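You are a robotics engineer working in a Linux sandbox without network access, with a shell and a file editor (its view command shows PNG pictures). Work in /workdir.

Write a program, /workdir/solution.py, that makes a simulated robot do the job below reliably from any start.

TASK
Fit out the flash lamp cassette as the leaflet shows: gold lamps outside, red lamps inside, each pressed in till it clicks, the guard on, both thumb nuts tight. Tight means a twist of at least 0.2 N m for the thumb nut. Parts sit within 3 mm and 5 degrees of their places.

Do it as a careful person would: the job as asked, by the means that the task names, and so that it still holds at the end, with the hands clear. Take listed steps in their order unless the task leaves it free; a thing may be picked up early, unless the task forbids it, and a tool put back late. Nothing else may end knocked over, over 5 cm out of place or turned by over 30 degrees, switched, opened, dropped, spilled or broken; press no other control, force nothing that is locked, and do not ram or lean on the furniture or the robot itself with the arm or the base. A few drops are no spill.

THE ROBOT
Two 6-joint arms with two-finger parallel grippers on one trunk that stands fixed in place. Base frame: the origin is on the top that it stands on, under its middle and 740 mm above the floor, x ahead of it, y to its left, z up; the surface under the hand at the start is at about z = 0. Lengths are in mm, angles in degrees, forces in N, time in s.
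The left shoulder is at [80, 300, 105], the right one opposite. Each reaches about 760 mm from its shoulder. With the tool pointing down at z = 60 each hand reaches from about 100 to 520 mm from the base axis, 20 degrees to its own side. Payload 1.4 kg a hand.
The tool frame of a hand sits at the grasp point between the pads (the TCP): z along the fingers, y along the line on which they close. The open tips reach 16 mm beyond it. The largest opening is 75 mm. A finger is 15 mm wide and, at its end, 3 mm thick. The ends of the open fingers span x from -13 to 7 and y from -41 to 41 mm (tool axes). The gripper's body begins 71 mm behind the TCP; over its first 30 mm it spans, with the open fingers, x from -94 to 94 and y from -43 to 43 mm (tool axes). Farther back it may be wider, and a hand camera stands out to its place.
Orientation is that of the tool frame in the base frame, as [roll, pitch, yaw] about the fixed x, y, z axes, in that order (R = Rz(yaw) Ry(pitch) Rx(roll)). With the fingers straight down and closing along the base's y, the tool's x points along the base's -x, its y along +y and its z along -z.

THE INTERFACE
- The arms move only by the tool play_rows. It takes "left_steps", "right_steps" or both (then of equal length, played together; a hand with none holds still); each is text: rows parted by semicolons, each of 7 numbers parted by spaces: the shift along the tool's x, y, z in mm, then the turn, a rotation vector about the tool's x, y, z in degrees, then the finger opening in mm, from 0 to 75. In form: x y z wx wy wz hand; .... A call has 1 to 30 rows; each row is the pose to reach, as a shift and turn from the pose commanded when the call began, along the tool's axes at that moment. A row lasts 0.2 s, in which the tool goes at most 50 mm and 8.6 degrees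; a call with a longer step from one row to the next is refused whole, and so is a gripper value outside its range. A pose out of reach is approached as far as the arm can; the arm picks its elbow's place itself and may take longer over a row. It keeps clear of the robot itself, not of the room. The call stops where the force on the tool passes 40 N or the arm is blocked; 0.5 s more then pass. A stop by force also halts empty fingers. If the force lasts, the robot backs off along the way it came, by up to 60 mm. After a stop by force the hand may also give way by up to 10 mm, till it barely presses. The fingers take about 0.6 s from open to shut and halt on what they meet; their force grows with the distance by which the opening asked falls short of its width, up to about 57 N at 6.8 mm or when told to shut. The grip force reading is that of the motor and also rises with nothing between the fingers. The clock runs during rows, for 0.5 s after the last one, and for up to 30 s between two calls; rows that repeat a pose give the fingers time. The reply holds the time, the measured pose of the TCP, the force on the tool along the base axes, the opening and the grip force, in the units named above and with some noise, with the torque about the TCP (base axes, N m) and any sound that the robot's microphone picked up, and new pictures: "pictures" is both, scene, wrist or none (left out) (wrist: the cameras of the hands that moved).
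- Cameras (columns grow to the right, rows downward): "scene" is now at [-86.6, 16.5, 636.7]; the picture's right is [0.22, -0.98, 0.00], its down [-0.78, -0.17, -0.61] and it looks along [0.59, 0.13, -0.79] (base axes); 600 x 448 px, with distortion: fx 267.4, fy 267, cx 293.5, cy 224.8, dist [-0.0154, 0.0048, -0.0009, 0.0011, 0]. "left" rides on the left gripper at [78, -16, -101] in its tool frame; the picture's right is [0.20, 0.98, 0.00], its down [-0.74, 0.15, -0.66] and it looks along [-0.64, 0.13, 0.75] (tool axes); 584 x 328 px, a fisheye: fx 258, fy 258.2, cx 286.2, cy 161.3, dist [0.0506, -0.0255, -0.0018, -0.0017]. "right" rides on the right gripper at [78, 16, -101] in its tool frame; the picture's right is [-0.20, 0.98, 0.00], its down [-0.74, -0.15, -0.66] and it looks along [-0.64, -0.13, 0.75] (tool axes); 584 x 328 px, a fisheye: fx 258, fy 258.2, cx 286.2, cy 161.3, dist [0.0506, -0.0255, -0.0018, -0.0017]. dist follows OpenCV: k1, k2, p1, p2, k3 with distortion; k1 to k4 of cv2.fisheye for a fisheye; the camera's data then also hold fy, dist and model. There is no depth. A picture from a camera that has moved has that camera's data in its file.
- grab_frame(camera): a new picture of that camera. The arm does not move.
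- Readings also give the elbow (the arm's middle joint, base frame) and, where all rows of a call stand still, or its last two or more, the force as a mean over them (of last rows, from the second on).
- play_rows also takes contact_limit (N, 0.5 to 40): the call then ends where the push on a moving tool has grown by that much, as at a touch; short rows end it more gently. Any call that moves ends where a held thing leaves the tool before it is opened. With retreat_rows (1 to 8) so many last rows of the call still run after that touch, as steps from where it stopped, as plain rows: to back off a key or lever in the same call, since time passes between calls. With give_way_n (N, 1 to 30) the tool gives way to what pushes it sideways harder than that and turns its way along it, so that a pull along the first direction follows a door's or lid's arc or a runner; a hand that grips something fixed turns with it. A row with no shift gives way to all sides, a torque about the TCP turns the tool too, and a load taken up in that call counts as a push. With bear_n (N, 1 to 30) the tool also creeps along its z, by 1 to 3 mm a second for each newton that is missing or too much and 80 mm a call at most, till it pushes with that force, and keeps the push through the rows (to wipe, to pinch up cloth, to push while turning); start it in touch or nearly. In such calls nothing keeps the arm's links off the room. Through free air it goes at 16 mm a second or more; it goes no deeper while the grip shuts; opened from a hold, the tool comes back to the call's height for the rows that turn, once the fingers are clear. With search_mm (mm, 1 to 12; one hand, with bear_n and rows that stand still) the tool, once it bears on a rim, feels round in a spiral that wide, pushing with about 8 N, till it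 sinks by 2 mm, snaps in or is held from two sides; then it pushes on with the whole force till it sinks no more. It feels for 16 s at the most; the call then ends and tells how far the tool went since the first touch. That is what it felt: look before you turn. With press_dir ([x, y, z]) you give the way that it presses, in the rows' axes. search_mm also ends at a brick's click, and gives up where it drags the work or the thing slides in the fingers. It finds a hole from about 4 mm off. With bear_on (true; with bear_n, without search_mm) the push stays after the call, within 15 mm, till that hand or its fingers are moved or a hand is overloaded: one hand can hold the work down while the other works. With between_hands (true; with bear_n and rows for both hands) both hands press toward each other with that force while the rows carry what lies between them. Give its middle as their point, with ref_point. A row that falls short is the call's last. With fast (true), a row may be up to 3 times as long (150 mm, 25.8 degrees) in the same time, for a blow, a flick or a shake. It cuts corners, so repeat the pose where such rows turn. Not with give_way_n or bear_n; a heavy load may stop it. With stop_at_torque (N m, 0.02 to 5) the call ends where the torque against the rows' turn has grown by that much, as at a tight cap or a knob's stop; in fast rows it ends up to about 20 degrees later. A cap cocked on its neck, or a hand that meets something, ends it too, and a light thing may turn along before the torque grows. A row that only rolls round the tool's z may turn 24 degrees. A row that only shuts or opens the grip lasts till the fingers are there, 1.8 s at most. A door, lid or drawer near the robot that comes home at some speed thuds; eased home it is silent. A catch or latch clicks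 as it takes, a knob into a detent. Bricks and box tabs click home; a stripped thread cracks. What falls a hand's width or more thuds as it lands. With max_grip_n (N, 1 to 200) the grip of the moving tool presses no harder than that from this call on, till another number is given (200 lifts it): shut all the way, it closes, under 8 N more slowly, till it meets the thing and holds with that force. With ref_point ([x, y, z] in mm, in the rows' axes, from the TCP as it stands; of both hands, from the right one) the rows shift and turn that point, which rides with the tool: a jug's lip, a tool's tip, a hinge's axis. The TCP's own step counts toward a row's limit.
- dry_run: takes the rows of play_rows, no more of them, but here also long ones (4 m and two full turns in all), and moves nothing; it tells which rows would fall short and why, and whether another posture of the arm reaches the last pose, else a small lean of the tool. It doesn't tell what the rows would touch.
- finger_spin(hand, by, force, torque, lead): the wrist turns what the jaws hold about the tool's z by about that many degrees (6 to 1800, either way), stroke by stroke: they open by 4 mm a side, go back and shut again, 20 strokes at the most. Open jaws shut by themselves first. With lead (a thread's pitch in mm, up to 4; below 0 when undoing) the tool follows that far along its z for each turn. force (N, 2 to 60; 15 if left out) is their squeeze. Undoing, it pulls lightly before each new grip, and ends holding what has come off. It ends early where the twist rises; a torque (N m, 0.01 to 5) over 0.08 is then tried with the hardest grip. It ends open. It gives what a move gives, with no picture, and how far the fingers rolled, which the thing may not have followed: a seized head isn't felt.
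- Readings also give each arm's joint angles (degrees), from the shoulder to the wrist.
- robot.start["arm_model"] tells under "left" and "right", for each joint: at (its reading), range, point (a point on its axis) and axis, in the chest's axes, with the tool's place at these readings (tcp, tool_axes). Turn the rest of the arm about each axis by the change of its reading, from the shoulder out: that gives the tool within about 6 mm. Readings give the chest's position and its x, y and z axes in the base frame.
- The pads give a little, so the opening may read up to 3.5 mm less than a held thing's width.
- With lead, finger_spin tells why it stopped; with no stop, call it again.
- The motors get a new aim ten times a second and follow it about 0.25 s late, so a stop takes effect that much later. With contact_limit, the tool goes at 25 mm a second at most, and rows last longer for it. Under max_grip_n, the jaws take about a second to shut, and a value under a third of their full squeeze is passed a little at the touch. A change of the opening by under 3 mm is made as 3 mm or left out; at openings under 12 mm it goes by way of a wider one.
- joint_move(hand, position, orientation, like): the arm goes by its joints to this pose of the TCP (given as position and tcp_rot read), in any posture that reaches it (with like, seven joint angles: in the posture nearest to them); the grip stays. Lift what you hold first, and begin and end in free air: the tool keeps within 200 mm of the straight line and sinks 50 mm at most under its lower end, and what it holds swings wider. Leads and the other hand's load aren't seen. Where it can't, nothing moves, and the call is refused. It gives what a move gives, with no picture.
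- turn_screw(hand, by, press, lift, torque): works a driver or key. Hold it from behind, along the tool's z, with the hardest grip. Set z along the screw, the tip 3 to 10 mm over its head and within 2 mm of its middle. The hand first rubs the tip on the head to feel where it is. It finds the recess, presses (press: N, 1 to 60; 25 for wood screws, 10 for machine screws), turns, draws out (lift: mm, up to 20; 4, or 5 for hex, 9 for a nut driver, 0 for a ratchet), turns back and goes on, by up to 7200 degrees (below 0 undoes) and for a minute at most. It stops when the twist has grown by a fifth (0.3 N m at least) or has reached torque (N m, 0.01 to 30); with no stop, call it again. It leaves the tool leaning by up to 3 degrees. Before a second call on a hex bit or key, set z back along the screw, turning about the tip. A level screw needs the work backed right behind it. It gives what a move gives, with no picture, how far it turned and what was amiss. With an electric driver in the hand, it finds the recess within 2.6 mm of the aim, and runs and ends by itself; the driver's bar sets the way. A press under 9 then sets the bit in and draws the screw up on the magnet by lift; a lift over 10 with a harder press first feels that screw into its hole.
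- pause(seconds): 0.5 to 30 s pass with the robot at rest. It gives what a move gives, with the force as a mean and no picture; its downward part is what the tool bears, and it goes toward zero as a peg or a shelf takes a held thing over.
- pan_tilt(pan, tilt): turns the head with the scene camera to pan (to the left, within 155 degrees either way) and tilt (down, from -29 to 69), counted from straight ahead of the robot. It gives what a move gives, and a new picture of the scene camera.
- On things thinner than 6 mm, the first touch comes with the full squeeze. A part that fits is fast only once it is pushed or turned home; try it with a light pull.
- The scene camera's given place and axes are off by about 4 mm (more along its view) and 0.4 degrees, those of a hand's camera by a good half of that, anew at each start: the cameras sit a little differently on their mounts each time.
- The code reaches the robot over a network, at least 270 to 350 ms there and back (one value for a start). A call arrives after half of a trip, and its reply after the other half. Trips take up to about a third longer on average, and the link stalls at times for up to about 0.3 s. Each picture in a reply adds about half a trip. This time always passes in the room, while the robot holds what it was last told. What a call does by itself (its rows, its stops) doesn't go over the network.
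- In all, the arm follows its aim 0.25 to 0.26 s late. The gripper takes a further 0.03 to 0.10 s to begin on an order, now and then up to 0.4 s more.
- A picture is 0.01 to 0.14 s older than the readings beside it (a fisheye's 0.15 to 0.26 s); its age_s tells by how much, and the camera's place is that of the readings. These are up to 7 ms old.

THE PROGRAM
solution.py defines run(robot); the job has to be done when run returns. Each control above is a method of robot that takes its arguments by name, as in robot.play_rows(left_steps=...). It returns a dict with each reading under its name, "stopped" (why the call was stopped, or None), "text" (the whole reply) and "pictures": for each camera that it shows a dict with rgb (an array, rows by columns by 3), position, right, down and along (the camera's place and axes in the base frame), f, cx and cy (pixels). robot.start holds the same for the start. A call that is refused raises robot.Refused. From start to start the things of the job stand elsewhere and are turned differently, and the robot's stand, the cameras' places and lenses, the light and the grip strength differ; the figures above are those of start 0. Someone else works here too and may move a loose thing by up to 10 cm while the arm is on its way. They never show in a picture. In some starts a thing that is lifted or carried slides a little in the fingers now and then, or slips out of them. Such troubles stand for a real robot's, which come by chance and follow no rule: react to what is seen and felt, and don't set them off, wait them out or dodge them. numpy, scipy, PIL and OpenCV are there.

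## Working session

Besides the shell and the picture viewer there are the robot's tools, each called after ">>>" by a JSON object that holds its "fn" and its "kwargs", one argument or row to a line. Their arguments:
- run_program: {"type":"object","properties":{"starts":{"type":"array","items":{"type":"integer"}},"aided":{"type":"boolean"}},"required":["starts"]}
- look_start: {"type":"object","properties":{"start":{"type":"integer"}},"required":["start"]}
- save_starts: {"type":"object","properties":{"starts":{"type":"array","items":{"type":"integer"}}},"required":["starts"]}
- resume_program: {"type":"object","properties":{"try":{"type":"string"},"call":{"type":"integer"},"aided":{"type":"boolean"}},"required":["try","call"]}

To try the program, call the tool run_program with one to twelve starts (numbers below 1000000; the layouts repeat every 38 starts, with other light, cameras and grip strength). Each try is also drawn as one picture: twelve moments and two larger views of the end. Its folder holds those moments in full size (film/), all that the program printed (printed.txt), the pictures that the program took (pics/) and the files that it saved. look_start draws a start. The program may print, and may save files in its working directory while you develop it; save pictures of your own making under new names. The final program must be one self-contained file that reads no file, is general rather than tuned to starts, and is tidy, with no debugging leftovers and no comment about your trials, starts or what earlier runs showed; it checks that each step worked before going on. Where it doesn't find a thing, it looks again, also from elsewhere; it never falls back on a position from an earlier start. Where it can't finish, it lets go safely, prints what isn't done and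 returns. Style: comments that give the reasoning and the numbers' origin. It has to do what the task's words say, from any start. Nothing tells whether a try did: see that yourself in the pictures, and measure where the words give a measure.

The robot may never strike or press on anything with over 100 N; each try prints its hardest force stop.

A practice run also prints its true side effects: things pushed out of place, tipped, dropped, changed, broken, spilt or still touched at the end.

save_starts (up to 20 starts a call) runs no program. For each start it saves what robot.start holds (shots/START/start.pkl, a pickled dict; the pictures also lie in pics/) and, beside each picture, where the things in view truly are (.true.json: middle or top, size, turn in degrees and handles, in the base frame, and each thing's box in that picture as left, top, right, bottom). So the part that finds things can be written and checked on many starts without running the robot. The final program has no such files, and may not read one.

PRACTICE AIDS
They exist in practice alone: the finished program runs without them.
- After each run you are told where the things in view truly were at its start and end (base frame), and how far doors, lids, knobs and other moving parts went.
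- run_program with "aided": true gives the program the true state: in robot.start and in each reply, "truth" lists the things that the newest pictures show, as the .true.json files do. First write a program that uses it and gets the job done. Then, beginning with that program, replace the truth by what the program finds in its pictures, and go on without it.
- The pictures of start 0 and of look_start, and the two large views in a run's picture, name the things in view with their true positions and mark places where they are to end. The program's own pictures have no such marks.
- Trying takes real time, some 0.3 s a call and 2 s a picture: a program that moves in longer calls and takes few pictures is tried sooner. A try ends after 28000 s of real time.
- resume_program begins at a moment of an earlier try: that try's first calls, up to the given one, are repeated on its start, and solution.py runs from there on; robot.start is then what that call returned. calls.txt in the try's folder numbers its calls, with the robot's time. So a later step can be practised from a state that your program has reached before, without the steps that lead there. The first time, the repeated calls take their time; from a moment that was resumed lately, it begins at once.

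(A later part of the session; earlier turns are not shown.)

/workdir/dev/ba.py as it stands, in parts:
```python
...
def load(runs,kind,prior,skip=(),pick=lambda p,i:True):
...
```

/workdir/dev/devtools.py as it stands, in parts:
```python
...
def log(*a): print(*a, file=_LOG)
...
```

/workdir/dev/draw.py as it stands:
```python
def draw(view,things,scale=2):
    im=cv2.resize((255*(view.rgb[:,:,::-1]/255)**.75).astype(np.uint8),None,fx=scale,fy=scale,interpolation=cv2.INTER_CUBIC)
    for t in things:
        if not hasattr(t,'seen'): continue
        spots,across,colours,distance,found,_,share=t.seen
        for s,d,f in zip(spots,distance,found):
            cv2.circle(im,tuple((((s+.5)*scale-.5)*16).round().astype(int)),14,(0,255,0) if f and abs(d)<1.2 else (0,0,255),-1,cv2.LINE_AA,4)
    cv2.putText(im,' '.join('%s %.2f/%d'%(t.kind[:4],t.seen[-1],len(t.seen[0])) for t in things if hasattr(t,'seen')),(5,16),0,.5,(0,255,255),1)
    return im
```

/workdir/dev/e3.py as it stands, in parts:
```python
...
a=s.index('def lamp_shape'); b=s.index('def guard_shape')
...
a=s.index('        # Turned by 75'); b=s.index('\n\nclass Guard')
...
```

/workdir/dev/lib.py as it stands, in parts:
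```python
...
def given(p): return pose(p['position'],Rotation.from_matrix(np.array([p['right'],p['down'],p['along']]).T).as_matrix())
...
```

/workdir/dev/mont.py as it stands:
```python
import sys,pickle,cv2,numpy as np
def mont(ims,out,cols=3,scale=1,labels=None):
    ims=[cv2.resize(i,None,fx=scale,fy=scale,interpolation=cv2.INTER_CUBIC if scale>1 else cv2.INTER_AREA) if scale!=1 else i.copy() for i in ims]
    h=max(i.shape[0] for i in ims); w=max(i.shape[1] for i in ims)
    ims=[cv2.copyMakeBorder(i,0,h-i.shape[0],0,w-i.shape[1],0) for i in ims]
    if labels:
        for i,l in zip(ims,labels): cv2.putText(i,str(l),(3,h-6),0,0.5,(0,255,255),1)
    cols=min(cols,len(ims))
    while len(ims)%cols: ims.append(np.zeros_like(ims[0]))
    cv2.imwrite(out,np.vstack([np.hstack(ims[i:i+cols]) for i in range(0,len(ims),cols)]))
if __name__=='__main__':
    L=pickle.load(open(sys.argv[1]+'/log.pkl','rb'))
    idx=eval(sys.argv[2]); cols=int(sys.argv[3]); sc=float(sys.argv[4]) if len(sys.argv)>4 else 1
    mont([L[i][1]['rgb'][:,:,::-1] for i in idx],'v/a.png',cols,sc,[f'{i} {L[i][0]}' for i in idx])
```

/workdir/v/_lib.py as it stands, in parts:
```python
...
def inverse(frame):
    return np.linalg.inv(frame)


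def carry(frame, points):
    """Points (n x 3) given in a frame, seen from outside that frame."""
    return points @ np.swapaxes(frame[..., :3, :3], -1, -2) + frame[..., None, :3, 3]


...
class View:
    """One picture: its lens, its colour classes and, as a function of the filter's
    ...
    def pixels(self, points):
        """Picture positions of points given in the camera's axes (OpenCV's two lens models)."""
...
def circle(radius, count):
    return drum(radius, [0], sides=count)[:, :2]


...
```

```bash
cd /workdir && python3 - <<'P'
import sys,cv2
sys.path.insert(0,'dev')
from mont import mont
mont([cv2.imread(f) for f in ('runs/034_start12/k148.jpg','runs/034_start14/k163.jpg','runs/034_start14/k177.jpg','runs/034_start9/k141.jpg')],'v/a.png',2,.65)
P
awk 'NR>1160' runs/034_start14/log.txt | grep -vE "^find" | cut -c1-150 | tail -52 | head -32
```

```text
  [1454.2] r 21 [ 232.  -552.8  133.4] F [ 2.4 -2.2  1.5] w 39.9 g 0 tw 0.00    
stock: cassette 0.67 [387.  29.] leaflet 1.00 [604.  -2.]
   nut 0.99 129,100 nut 0.92 213,79
  [1459.2] l 10 [-30.8 601.7 128.9] F [ 0.6 -1.1 -0.7] w 39.7 g 0 tw 0.01    
stock: cassette 0.71 [381.  26.] leaflet 1.00 [604.  -2.]
   nut 0.98 126,97 nut 0.97 207,76
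  [1464.6] l 10 [228.6 557.8 132.6] F [ 0.2 -0.  -0.4] w 39.7 g 0 tw 0.02    
  [1467.4] r 10 [ -23.2 -593.2  126.1] F [ 0.3 -0.6  0.1] w 39.9 g 0 tw -0.03    
stock: cassette 0.72 [393.  29.] leaflet 1.00 [604.  -2.]
   nut 0.99 135,100 nut 0.96 216,79
  [1473.9] r 13 [  89.4 -430.7  148.7] F [-0.  -1.1  1.8] w 74.8 g 0 tw -0.01    
spot [ 130. -405.   10.]
  pic 170 sweep  | 
  [1476.6] r  8 [ 232.6 -548.1  132.2] F [-3.2  3.3 -2.3] w 74.8 g 0 tw 0.02    
  [1479.0] l  8 [156.2 387.1 130.7] F [0.3 0.2 1.3] w 74.8 g 0 tw 0.02    
spot [130. 475.  10.]
  pic 171 sweep  | 
  [1481.8] l  7 [113.3 522.1 140.5] F [ 0.2 -2.5 -2.1] w 74.8 g 0 tw 0.01    
spot [130. 585.  10.]
  pic 172 sweep  | 
TROUBLE no guard was found within reach
  [1485.7] l 14 [268.8 129.4 138.1] F [-3.4  2.4 -2. ] w 74.8 g 0 tw -0.03    
  pic 173 find guar 0.97/247 | guar [324  97  48]/-99/2 err [ 6.  -0.6 -0.3]
  askew True [349.1 220.2  43.1 310.8 -26.6  32.3]
  [1488.6] l  3 [268.8 129.4 138. ] F [ 0.5 -0.1  0. ] w 39.7 g 0 tw 0.01    
PLAN guard left RELAY cost 1.9 TOPPLED [ 0.1  0.  -1. ] [-0.1  0.1 -1. ] [330.   96.8] -> [260. 420.]
  [1493.2] l 13 [323.5  96.4  79.4] F [-0.2 -1.6  0.1] w 39.7 g 0 tw -0.01    
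  pic 174 see guar 0.90/379 | guar [324  97  48]/-99/2 err [ 6.3 -0.1 -0.4]
  [1496.9] l 13 [325.5  96.9  55.1] F [-1.3  0.6 -0.8] w 39.7 g 0 tw -0.03    
  [1498.7] l  3 [325.5  96.8  55.1] F [ 0.2 -0.3  0.2] w 13.7 g 59 tw -0.02    
  [1500.5] l  4 [324.5  97.6  60.5] F [-2.7  2.2 -4. ] w 13.7 g 59 tw -0.03    
  [1502.2] l  4 [323.8  98.2  78.1] F [-1.2  1.  -4.2] w 13.7 g 59 tw 0.01    
```

View /workdir/v/a.png

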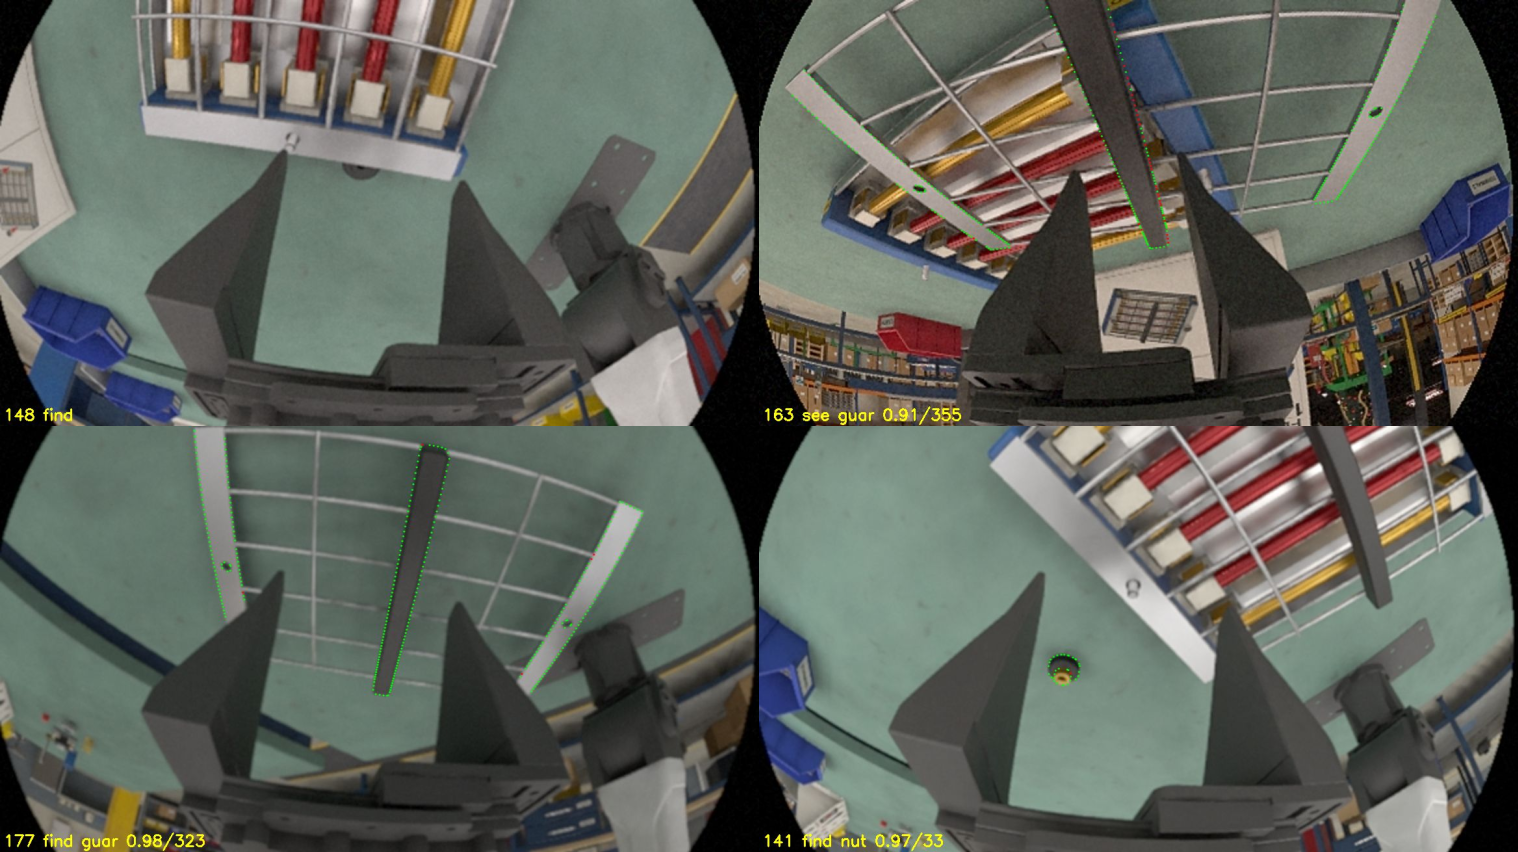

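```bash
cd /workdir && python3 - <<'P'
import glob,re
for d in sorted(glob.glob('runs/0*')):
    try: L=open(d+'/log.txt').read().split('\n')
    except Exception: 
        try: t=open(d+'/printed.txt').read()
        except Exception: continue
        if 'slipped' in t: print(d,t[:160].replace('\n',' | '))
        continue
    for i,l in enumerate(L):
        if 'left the tool' in l or (l.startswith('TROUBLE') and 'slipped' in l and 'left the tool' not in L[i-1]):
            done=sum(m.startswith('DONE') for m in L[:i]); lifts=sum(m.startswith('  tips') for m in L[:i])
            j=max([k for k in range(i) if L[k].startswith('  tips')] or [0]); calls=sum(m.startswith('  [') for m in L[j:i+1])
            print(d[5:],'done',done,'lift',lifts,'call',calls,re.sub(r' F .*','',l)[:60],L[i+1][8:22])
P
```

```text
010_start2 done 0 lift 0 call 8   [  31.2] r  7 [ 399.5 -252.1   82.8] 7 lifted red 0
014_start2 done 0 lift 0 call 0 253.1 6 roll -41.3 tq [-0.1, 0.0, -0.02] None roll -46.9 tq 
020_start0 done 1 lift 0 call 54   [ 184.7] l  5 [398.3 -89.6  41.6] the red lamp h
022_start0 done 5 lift 6 call 2   [ 423.6] l  5 [181.3 555.8  99.1] the guard has 
022_start6 done 1 lift 2 call 1   [ 128.4] r  5 [ 532.3 -283.7   41.6] the red lamp h
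023_start12 done 3 lift 4 call 2   [ 311.8] r  5 [ 191.1 -273.    93.3] the gold lamp 
026_start10 done 0 lift 1 call 1   [  82.6] l  5 [81.9 95.  41.7] the red lamp h
026_start21 done 3 lift 4 call 2   [ 256.6] l  5 [85.2  5.9 96.8] the gold lamp 
029_start21 done 1 lift 2 call 2   [ 142.8] r  5 [ 266.  -267.7   93.7] the red lamp h
032_start31 done 4 lift 5 call 1   [ 367.0] l  5 [250.9 -94.8  36.9] the gold lamp 
runs/033_start101 Trying again: the red lamp has slipped out of the fingers. | The cassette is fitted out. | 
runs/033_start107 Trying again: the red lamp has slipped out of the fingers. | The cassette is fitted out. | 
runs/033_start109 Trying again: the red lamp has slipped out of the fingers. | Trying again: the red lamp has slipped out of the fingers. | Trying again: the red lamp is not where it
034_start12 done 0 lift 1 call 2   [  76.1] l  5 [225.6 -62.2  93. ] the red lamp h
034_start12 done 4 lift 10 call 17   [ 787.0] l  5 [238.6 162.1  64.5] the gold lamp 
```

```bash
cd /workdir && cat dev/lib.py | head -40; python3 - <<'P'
import pickle,cv2,numpy as np
exec(open('/workdir/dev/lib.py').read())
def recs(d):
    f=open(d+'/rec.pkl','rb'); out=[]
    while True:
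        try: out.append(pickle.load(f))
        except Exception: return out
ims=[]
for d,ts in (('034_start14',(1533.8,1479.0)),('034_start12',(455.6,1349))):
    R_=recs('/workdir/runs/'+d); P=[(r[1].get('time'),k,p) for r in R_ for k,p in (r[1].get('pictures') or {}).items()]
    for t in ts:
        _,k,p=min(P,key=lambda q:abs(q[0]-t)); C=given(p); v=View(p,lambda x:C,None); im=cv2.resize((255*(p['rgb'][:,:,::-1]/255)**.6).astype(np.uint8),None,fx=2,fy=2,interpolation=cv2.INTER_CUBIC)
        for x in range(0,241,40):
            for y in range(180,421,40):
                q=v.pixels(carry(inverse(C),np.array([[x,y,0.]])))[0]*2
                cv2.circle(im,tuple(q.astype(int)),3,(0,0,255) if (x,y)==(80,300) else (0,255,255) if y==300 else (255,255,0),-1)
        ims.append(im)
cv2.imwrite('/workdir/v/a.png',cv2.resize(np.vstack([np.hstack(ims[:2]),np.hstack(ims[2:])]),None,fx=.75,fy=.75,interpolation=cv2.INTER_AREA))
P
```

```text
import glob,pickle,json,sys,time
sys.path.insert(0,'/workdir/dev')
_src=''.join(open(f).read() for f in sorted(glob.glob('/workdir/src/[a-y]_*.py')))
open('/workdir/v/_lib.py','w').write(_src)
exec(compile(_src,'/workdir/v/_lib.py','exec'))
from mont import mont
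np.set_printoptions(precision=2,suppress=True,linewidth=220)
def shot(s): return pickle.load(open(f'/workdir/shots/{s}/start.pkl','rb'))
def truth(s):
    t={}
    for c in ['scene','left','right']:
        for th in json.load(open(f'/workdir/shots/{s}/pics/000_{c}.true.json'))['things']: t[(th['name'],tuple(th['centre']))]=th
    return list(t.values())
def given(p): return pose(p['position'],Rotation.from_matrix(np.array([p['right'],p['down'],p['along']]).T).as_matrix())
exec(open('/workdir/dev/draw.py').read())
```

View /workdir/v/a.png

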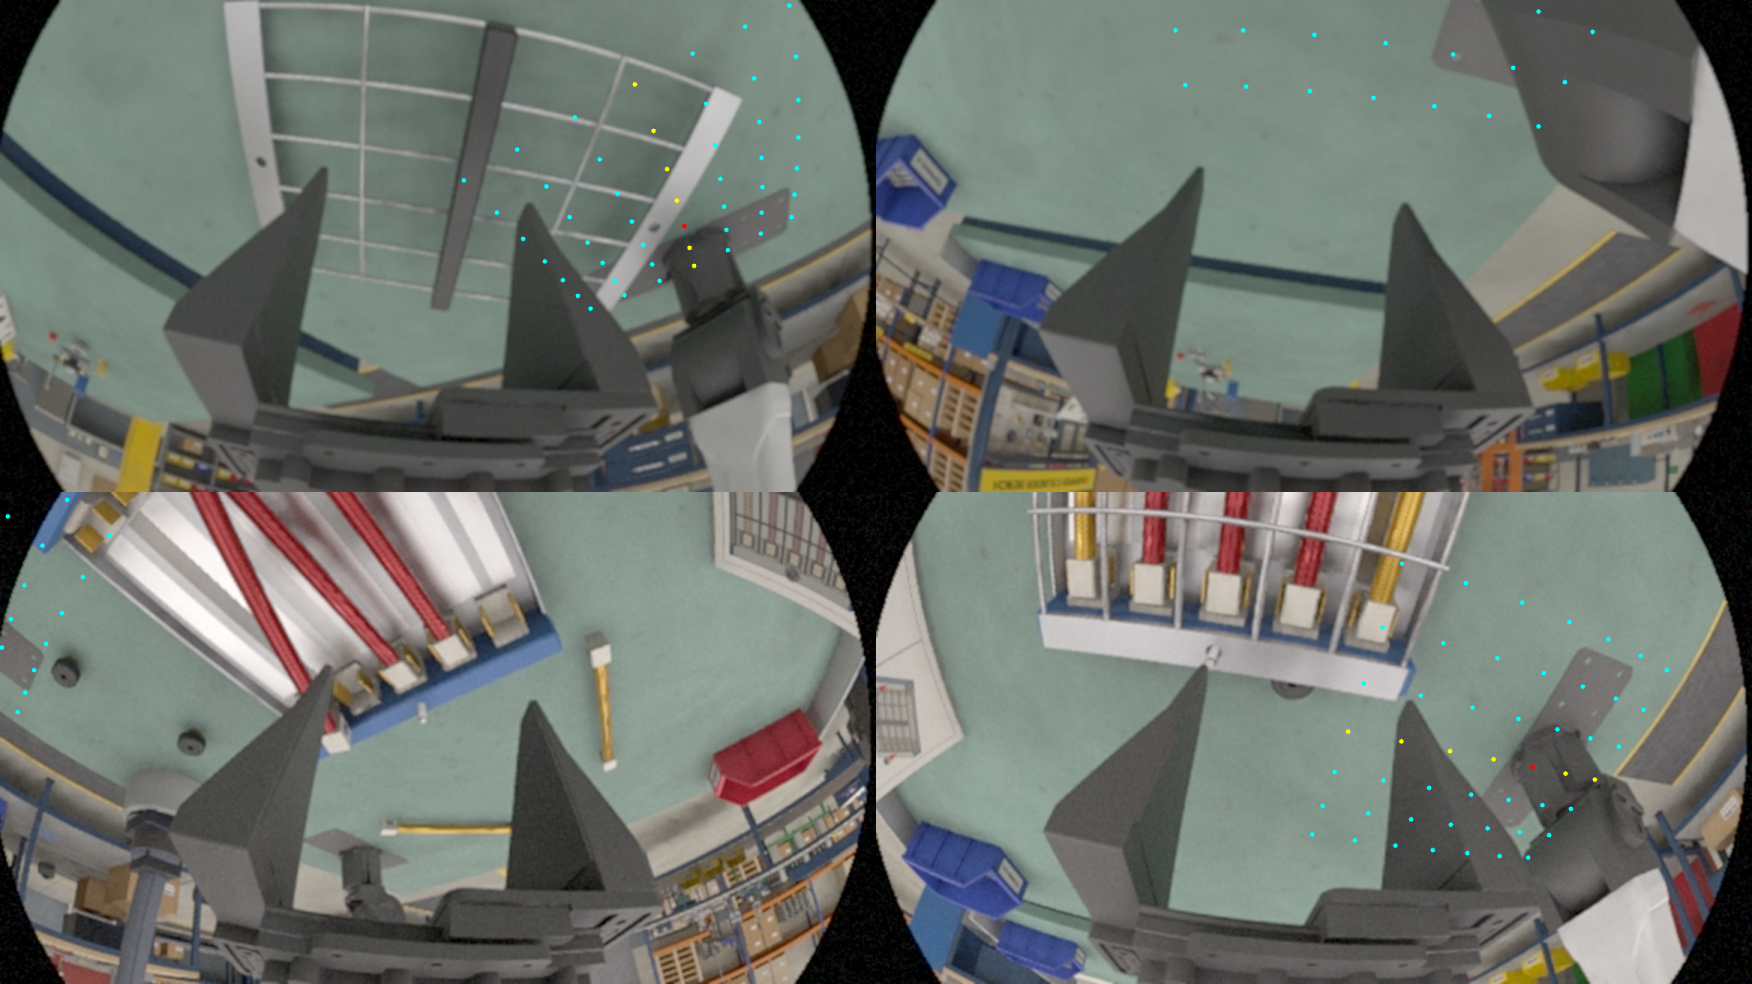

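```bash
cd /workdir && grep -vE "^find" runs/034_start14/log.txt | awk '/\[1500.5\]/{f=1} f' | cut -c1-200 | head -16; ls runs/034_start14/film | head -20
```

```text
  [1500.5] l  4 [324.5  97.6  60.5] F [-2.7  2.2 -4. ] w 13.7 g 59 tw -0.03    
  [1502.2] l  4 [323.8  98.2  78.1] F [-1.2  1.  -4.2] w 13.7 g 59 tw 0.01    
  [1503.8] l  4 [324.4  98.   98.9] F [-1.4  1.2 -3.7] w 13.7 g 59 tw 0.02    
  [1508.9] l 21 [262.1 416.4 102.5] F [ 2.   0.5 -1.8] w 13.7 g 59 tw -0.01    
  [1510.8] l  5 [263.9 416.   47.4] F [1.5 1.9 2.3] w 13.7 g 59 tw -0.15    
  [1512.6] l  5 [263.7 416.   36.7] F [-0.1  0.1 22.3] w 13.7 g 59 tw 0.03    
  [1514.3] l  3 [267.  416.4  18.2] F [1.2 0.2 6.5] w 39.7 g 0 tw -0.02    
  [1516.1] l  5 [269.4 415.   41.3] F [-0.8 -0.1 -1.4] w 39.7 g 0 tw 0.00    
  [1518.0] l  5 [269.7 414.8  91.4] F [-0.1 -0.3 -1.9] w 39.7 g 0 tw -0.01    
  [1523.2] l 22 [270.5 128.8 139.8] F [-1.6  1.5 -1.8] w 74.8 g 0 tw -0.02    
  pic 175 find  | guar [256 420  30]/46/7 err [  79.5 -302.3  -20. ]
  pic 176 find  | guar [256 420  30]/46/7 err [  79.5 -302.3  -20. ]
  [1527.3] l 14 [230.7 556.  136.8] F [-1.8 -2.8 -1.7] w 74.8 g 0 tw 0.01    
stock: cassette 0.82 [384.  29.] leaflet 1.00 [604.  -2.]
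   guard 0.73 273,445 guard 0.62 291,427 nut 0.98 129,100 nut 0.97 213,79
  [1533.8] l 13 [312.5 400.6 100.5] F [0.8 1.4 0.4] w 74.8 g 0 tw 0.01    
00_0s.png
01_52s.png
02_130s.png
03_198s.png
04_309s.png
05_546s.png
06_677s.png
07_880s.png
08_1029s.png
09_1256s.png
10_1470s.png
11_1541s.png
```

View /workdir/runs/034_start14/film.png

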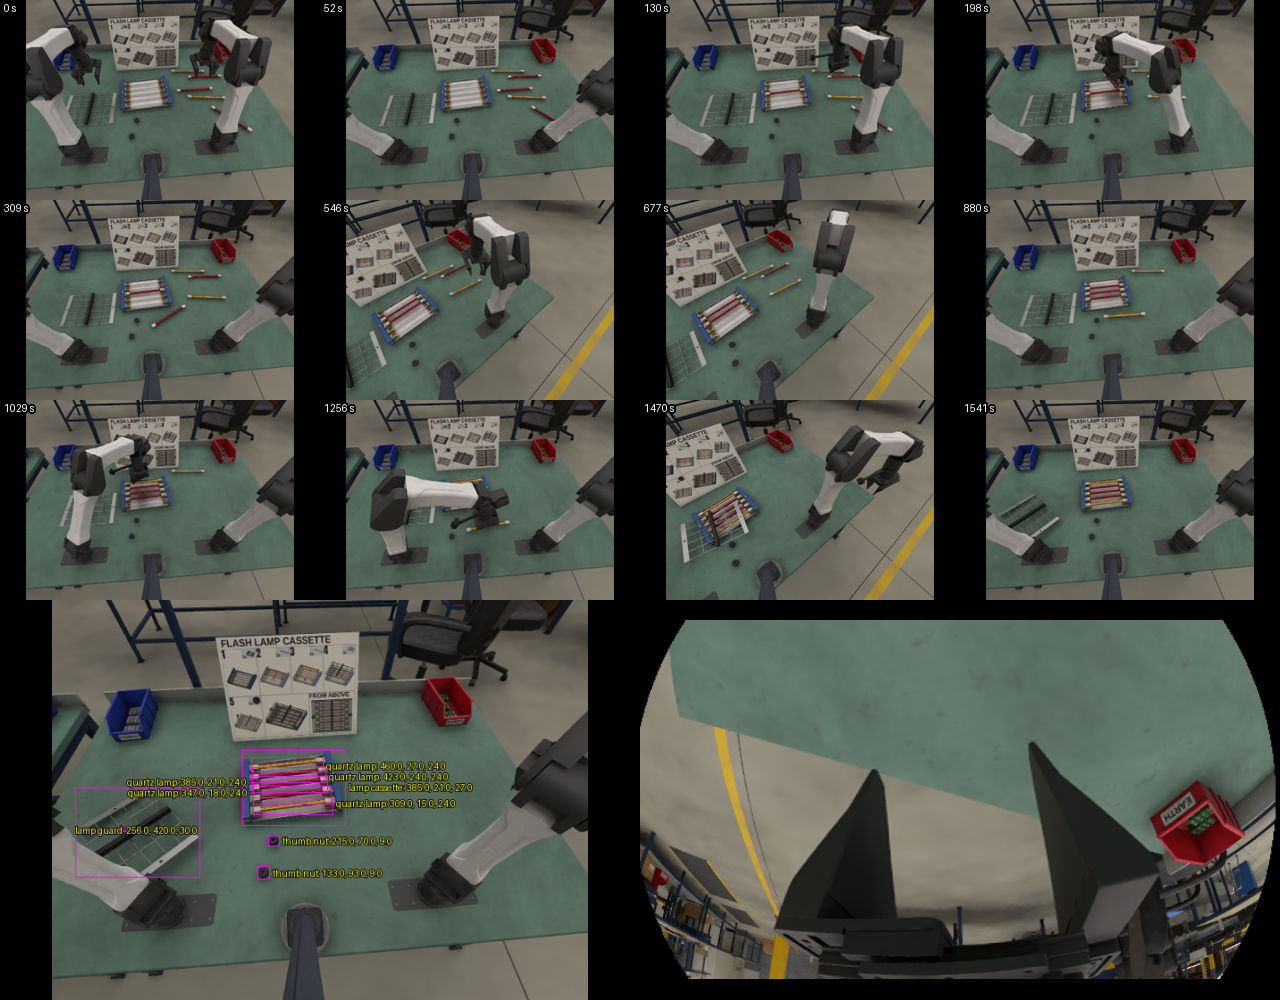

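```bash
cd /workdir && f(){ sed -n "$2p" runs/034_start$1/log.txt | grep -vE "^find" | cut -c1-135; echo; }; f 9 123,134; f 9 142,152; f 14 188,198; f 14 206,216; f 1 265,276
```

```text
  pic 021 find red 0.82/119 | red [236 218  23]/60/39 err [-22.  -12.5  14.9]
  askew True [163.4 122.1  46.7 264.7 288.9  29.1]
  [ 176.7] l  3 [148.4 138.8 137.6] F [ 0.4 -0.1  0.3] w 30.0 g 0 tw 0.01    
PLAN red left RELAY cost 1.7 TOPPLED [ 0.2 -0.  -1. ] [-0.  -0.2 -1. ] [214.  205.5] -> [480. 140.]
  [ 182.2] l 13 [181.8 169.   74.2] F [-0.8 -0.9 -0.4] w 30.0 g 0 tw -0.00    
  pic 022 see red 0.76/164 | red [236 218  23]/60/39 err [-19.6  -9.3  11.9]
  [ 186.0] l 13 [191.2 170.3  47. ] F [-0.2 -0.8  0.3] w 30.0 g 0 tw -0.01    
  [ 187.7] l  3 [191.7 169.   50. ] F [-0.5  0.2  0.3] w 0.0 g 41 tw -0.01    
  [ 189.5] l  3 [192.1 169.   49.3] F [0.4 0.9 0.6] w 30.0 g 0 tw 0.01    
  [ 191.4] l  5 [186.2 170.2  72. ] F [ 0.1  1.  -1.9] w 30.0 g 0 tw -0.00    
  [ 193.1] l  4 [186.  171.3  95.6] F [-0.5  0.7 -2.1] w 30.0 g 0 tw -0.03    
  [ 195.2] l  6 [140.8 146.4 136.2] F [ 0.3  1.1 -2.5] w 74.8 g 0 tw -0.01    

  pic 023 find red 0.92/119 | red [245 202  22]/52/2 err [-12.9  -3.6  -0.1]
  askew True [171.6 121.3  25.8 292.6 275.4  18. ]
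  [ 198.2] l  3 [141.2 146.8 137.4] F [-0.9  0.3 -1.4] w 30.0 g 0 tw 0.02    
PLAN red left RELAY cost 1.7 TOPPLED [ 0.1  0.1 -1. ] [-0.  -0.2 -1. ] [232.1 198.4] -> [480. 140.]
  [ 203.7] l 14 [201.4 160.   56.9] F [ 0.1  0.5 -0.9] w 30.0 g 0 tw -0.03    
  pic 024 see red 0.85/170 | red [245 202  22]/52/2 err [-13.5  -4.3   0.9]
  [ 207.4] l 13 [203.7 162.2  35.9] F [-1.6  1.1 -0.4] w 30.0 g 0 tw 0.01    
  [ 209.1] l  3 [204.  163.2  37.8] F [-0.4  0.2  2.7] w 11.2 g 53 tw -0.01    
  [ 211.0] l  4 [203.6 164.   46.2] F [ 0.  -0.2 -1.8] w 11.2 g 53 tw -0.00    
  [ 212.8] l  5 [204.  164.3  71.9] F [-0.6  0.5 -1.8] w 11.2 g 53 tw 0.01    
  [ 214.6] l  4 [203.5 165.1  97. ] F [-0.3 -0.7 -2.2] w 11.2 g 53 tw 0.06    

  pic 021 find red 0.85/75 | red [438 -27  31]/24/48 err [ 5.1 -4.6  0.2]
  askew True [354.2 -71.2  42.6 532.    8.   19.8]
  [ 217.7] l  3 [315.7 -80.3 130. ] F [-1.4  2.3 -1.2] w 30.4 g 0 tw 0.03    
PLAN red right RELAY cost 2.2 TOPPLED [-0.   0.2 -1. ] [-0.1  0.2 -1. ] [443.1 -31.6] -> [ 240. -100.]
  [ 224.6] l 20 [232.  558.  137.9] F [2.2 2.4 1.6] w 30.4 g 0 tw 0.06    
  [ 228.6] r 16 [359.2 -75.9 132.9] F [-0.2 -0.1 -0.2] w 74.5 g 0 tw -0.02    

  pic 022 find red 0.85/114 | red [438 -27  31]/24/48 err [ 2.1 -5.   4.9]
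  askew True [351.2 -71.2  48.3 529.    7.3  23.4]
  [ 232.3] r  3 [360.  -74.9 131.3] F [-0.9 -0.6 -0.5] w 29.6 g 0 tw 0.00    
PLAN red right RELAY cost 1.7 TOPPLED [-0.   0.2 -1. ] [-0.1  0.2 -1. ] [440.1 -32. ] -> [ 240. -100.]
  [ 238.3] r 13 [400.5 -56.4  75.2] F [-0.7 -0.5 -1.3] w 29.6 g 0 tw -0.03    
  pic 023 see red 0.73/160 | red [438 -27  31]/24/48 err [ 2.3 -4.7  4.4]
  [ 241.9] r 13 [400.5 -51.3  51.8] F [-0.8 -0.9  0.2] w 29.6 g 0 tw -0.01    
  [ 243.6] r  3 [400.6 -51.5  51.5] F [1.  0.6 1.3] w 10.5 g 59 tw -0.01    
  [ 245.4] r  4 [400.  -51.8  59.9] F [-3.6 -1.7 -1.8] w 10.5 g 59 tw -0.00    
  [ 247.2] r  5 [399.5 -51.8  82.6] F [-2.5 -1.5 -1.9] w 10.5 g 59 tw 0.03    
  [ 248.9] r  4 [400.3 -51.9 112.5] F [ 3.3  1.6 -0.5] w 10.5 g 59 tw -0.05    

  pic 038 find red 0.81/111 | red [401 215  24]/87/0 err [-3.6 12.2 -0.9]
  askew True [402.6 324.7  14.6 392.1 129.7  31.6]
  [ 324.2] l  3 [416.5 324.  138.2] F [1.3 0.  0.6] w 30.4 g 0 tw 0.03    
  refused row 4 of 5 + 1 spare 5 [387.5 195.6  35.7] [165.5]
  refused row 4 of 5 + 1 spare 5 [386.  195.8  35.5] [151.7]
PLAN red left RELAY cost 2.1 TOPPLED [ 0.5 -0.1 -0.9] [ 0.8  0.2 -0.6] [397.4 227.2] -> [200.5  40.1]
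  [ 337.1] l 30 [375.3 176.3  59. ] F [ 4.1 -1.3  0.7] w 30.4 g 0 tw 0.08    
  [ 338.7] l  4 [375.2 175.4  58.9] F [ 1.  -0.1  0. ] w 30.4 g 0 tw 0.00    
  pic 039 see red 0.62/176 | red [401 215  24]/87/0 err [-3.2 12.4  0.4]
  [ 342.4] l 13 [386.5 173.   35.2] F [ 0.3 -0.5 -0.3] w 30.4 g 0 tw 0.01    
  [ 344.1] l  3 [386.6 173.1  35.2] F [-0.3  0.1 -0.2] w 10.9 g 53 tw 0.00    
  [ 346.0] l  4 [386.1 173.4  35.7] F [ 4.  -1.3 -9.7] w 10.9 g 53 tw 0.01    
```

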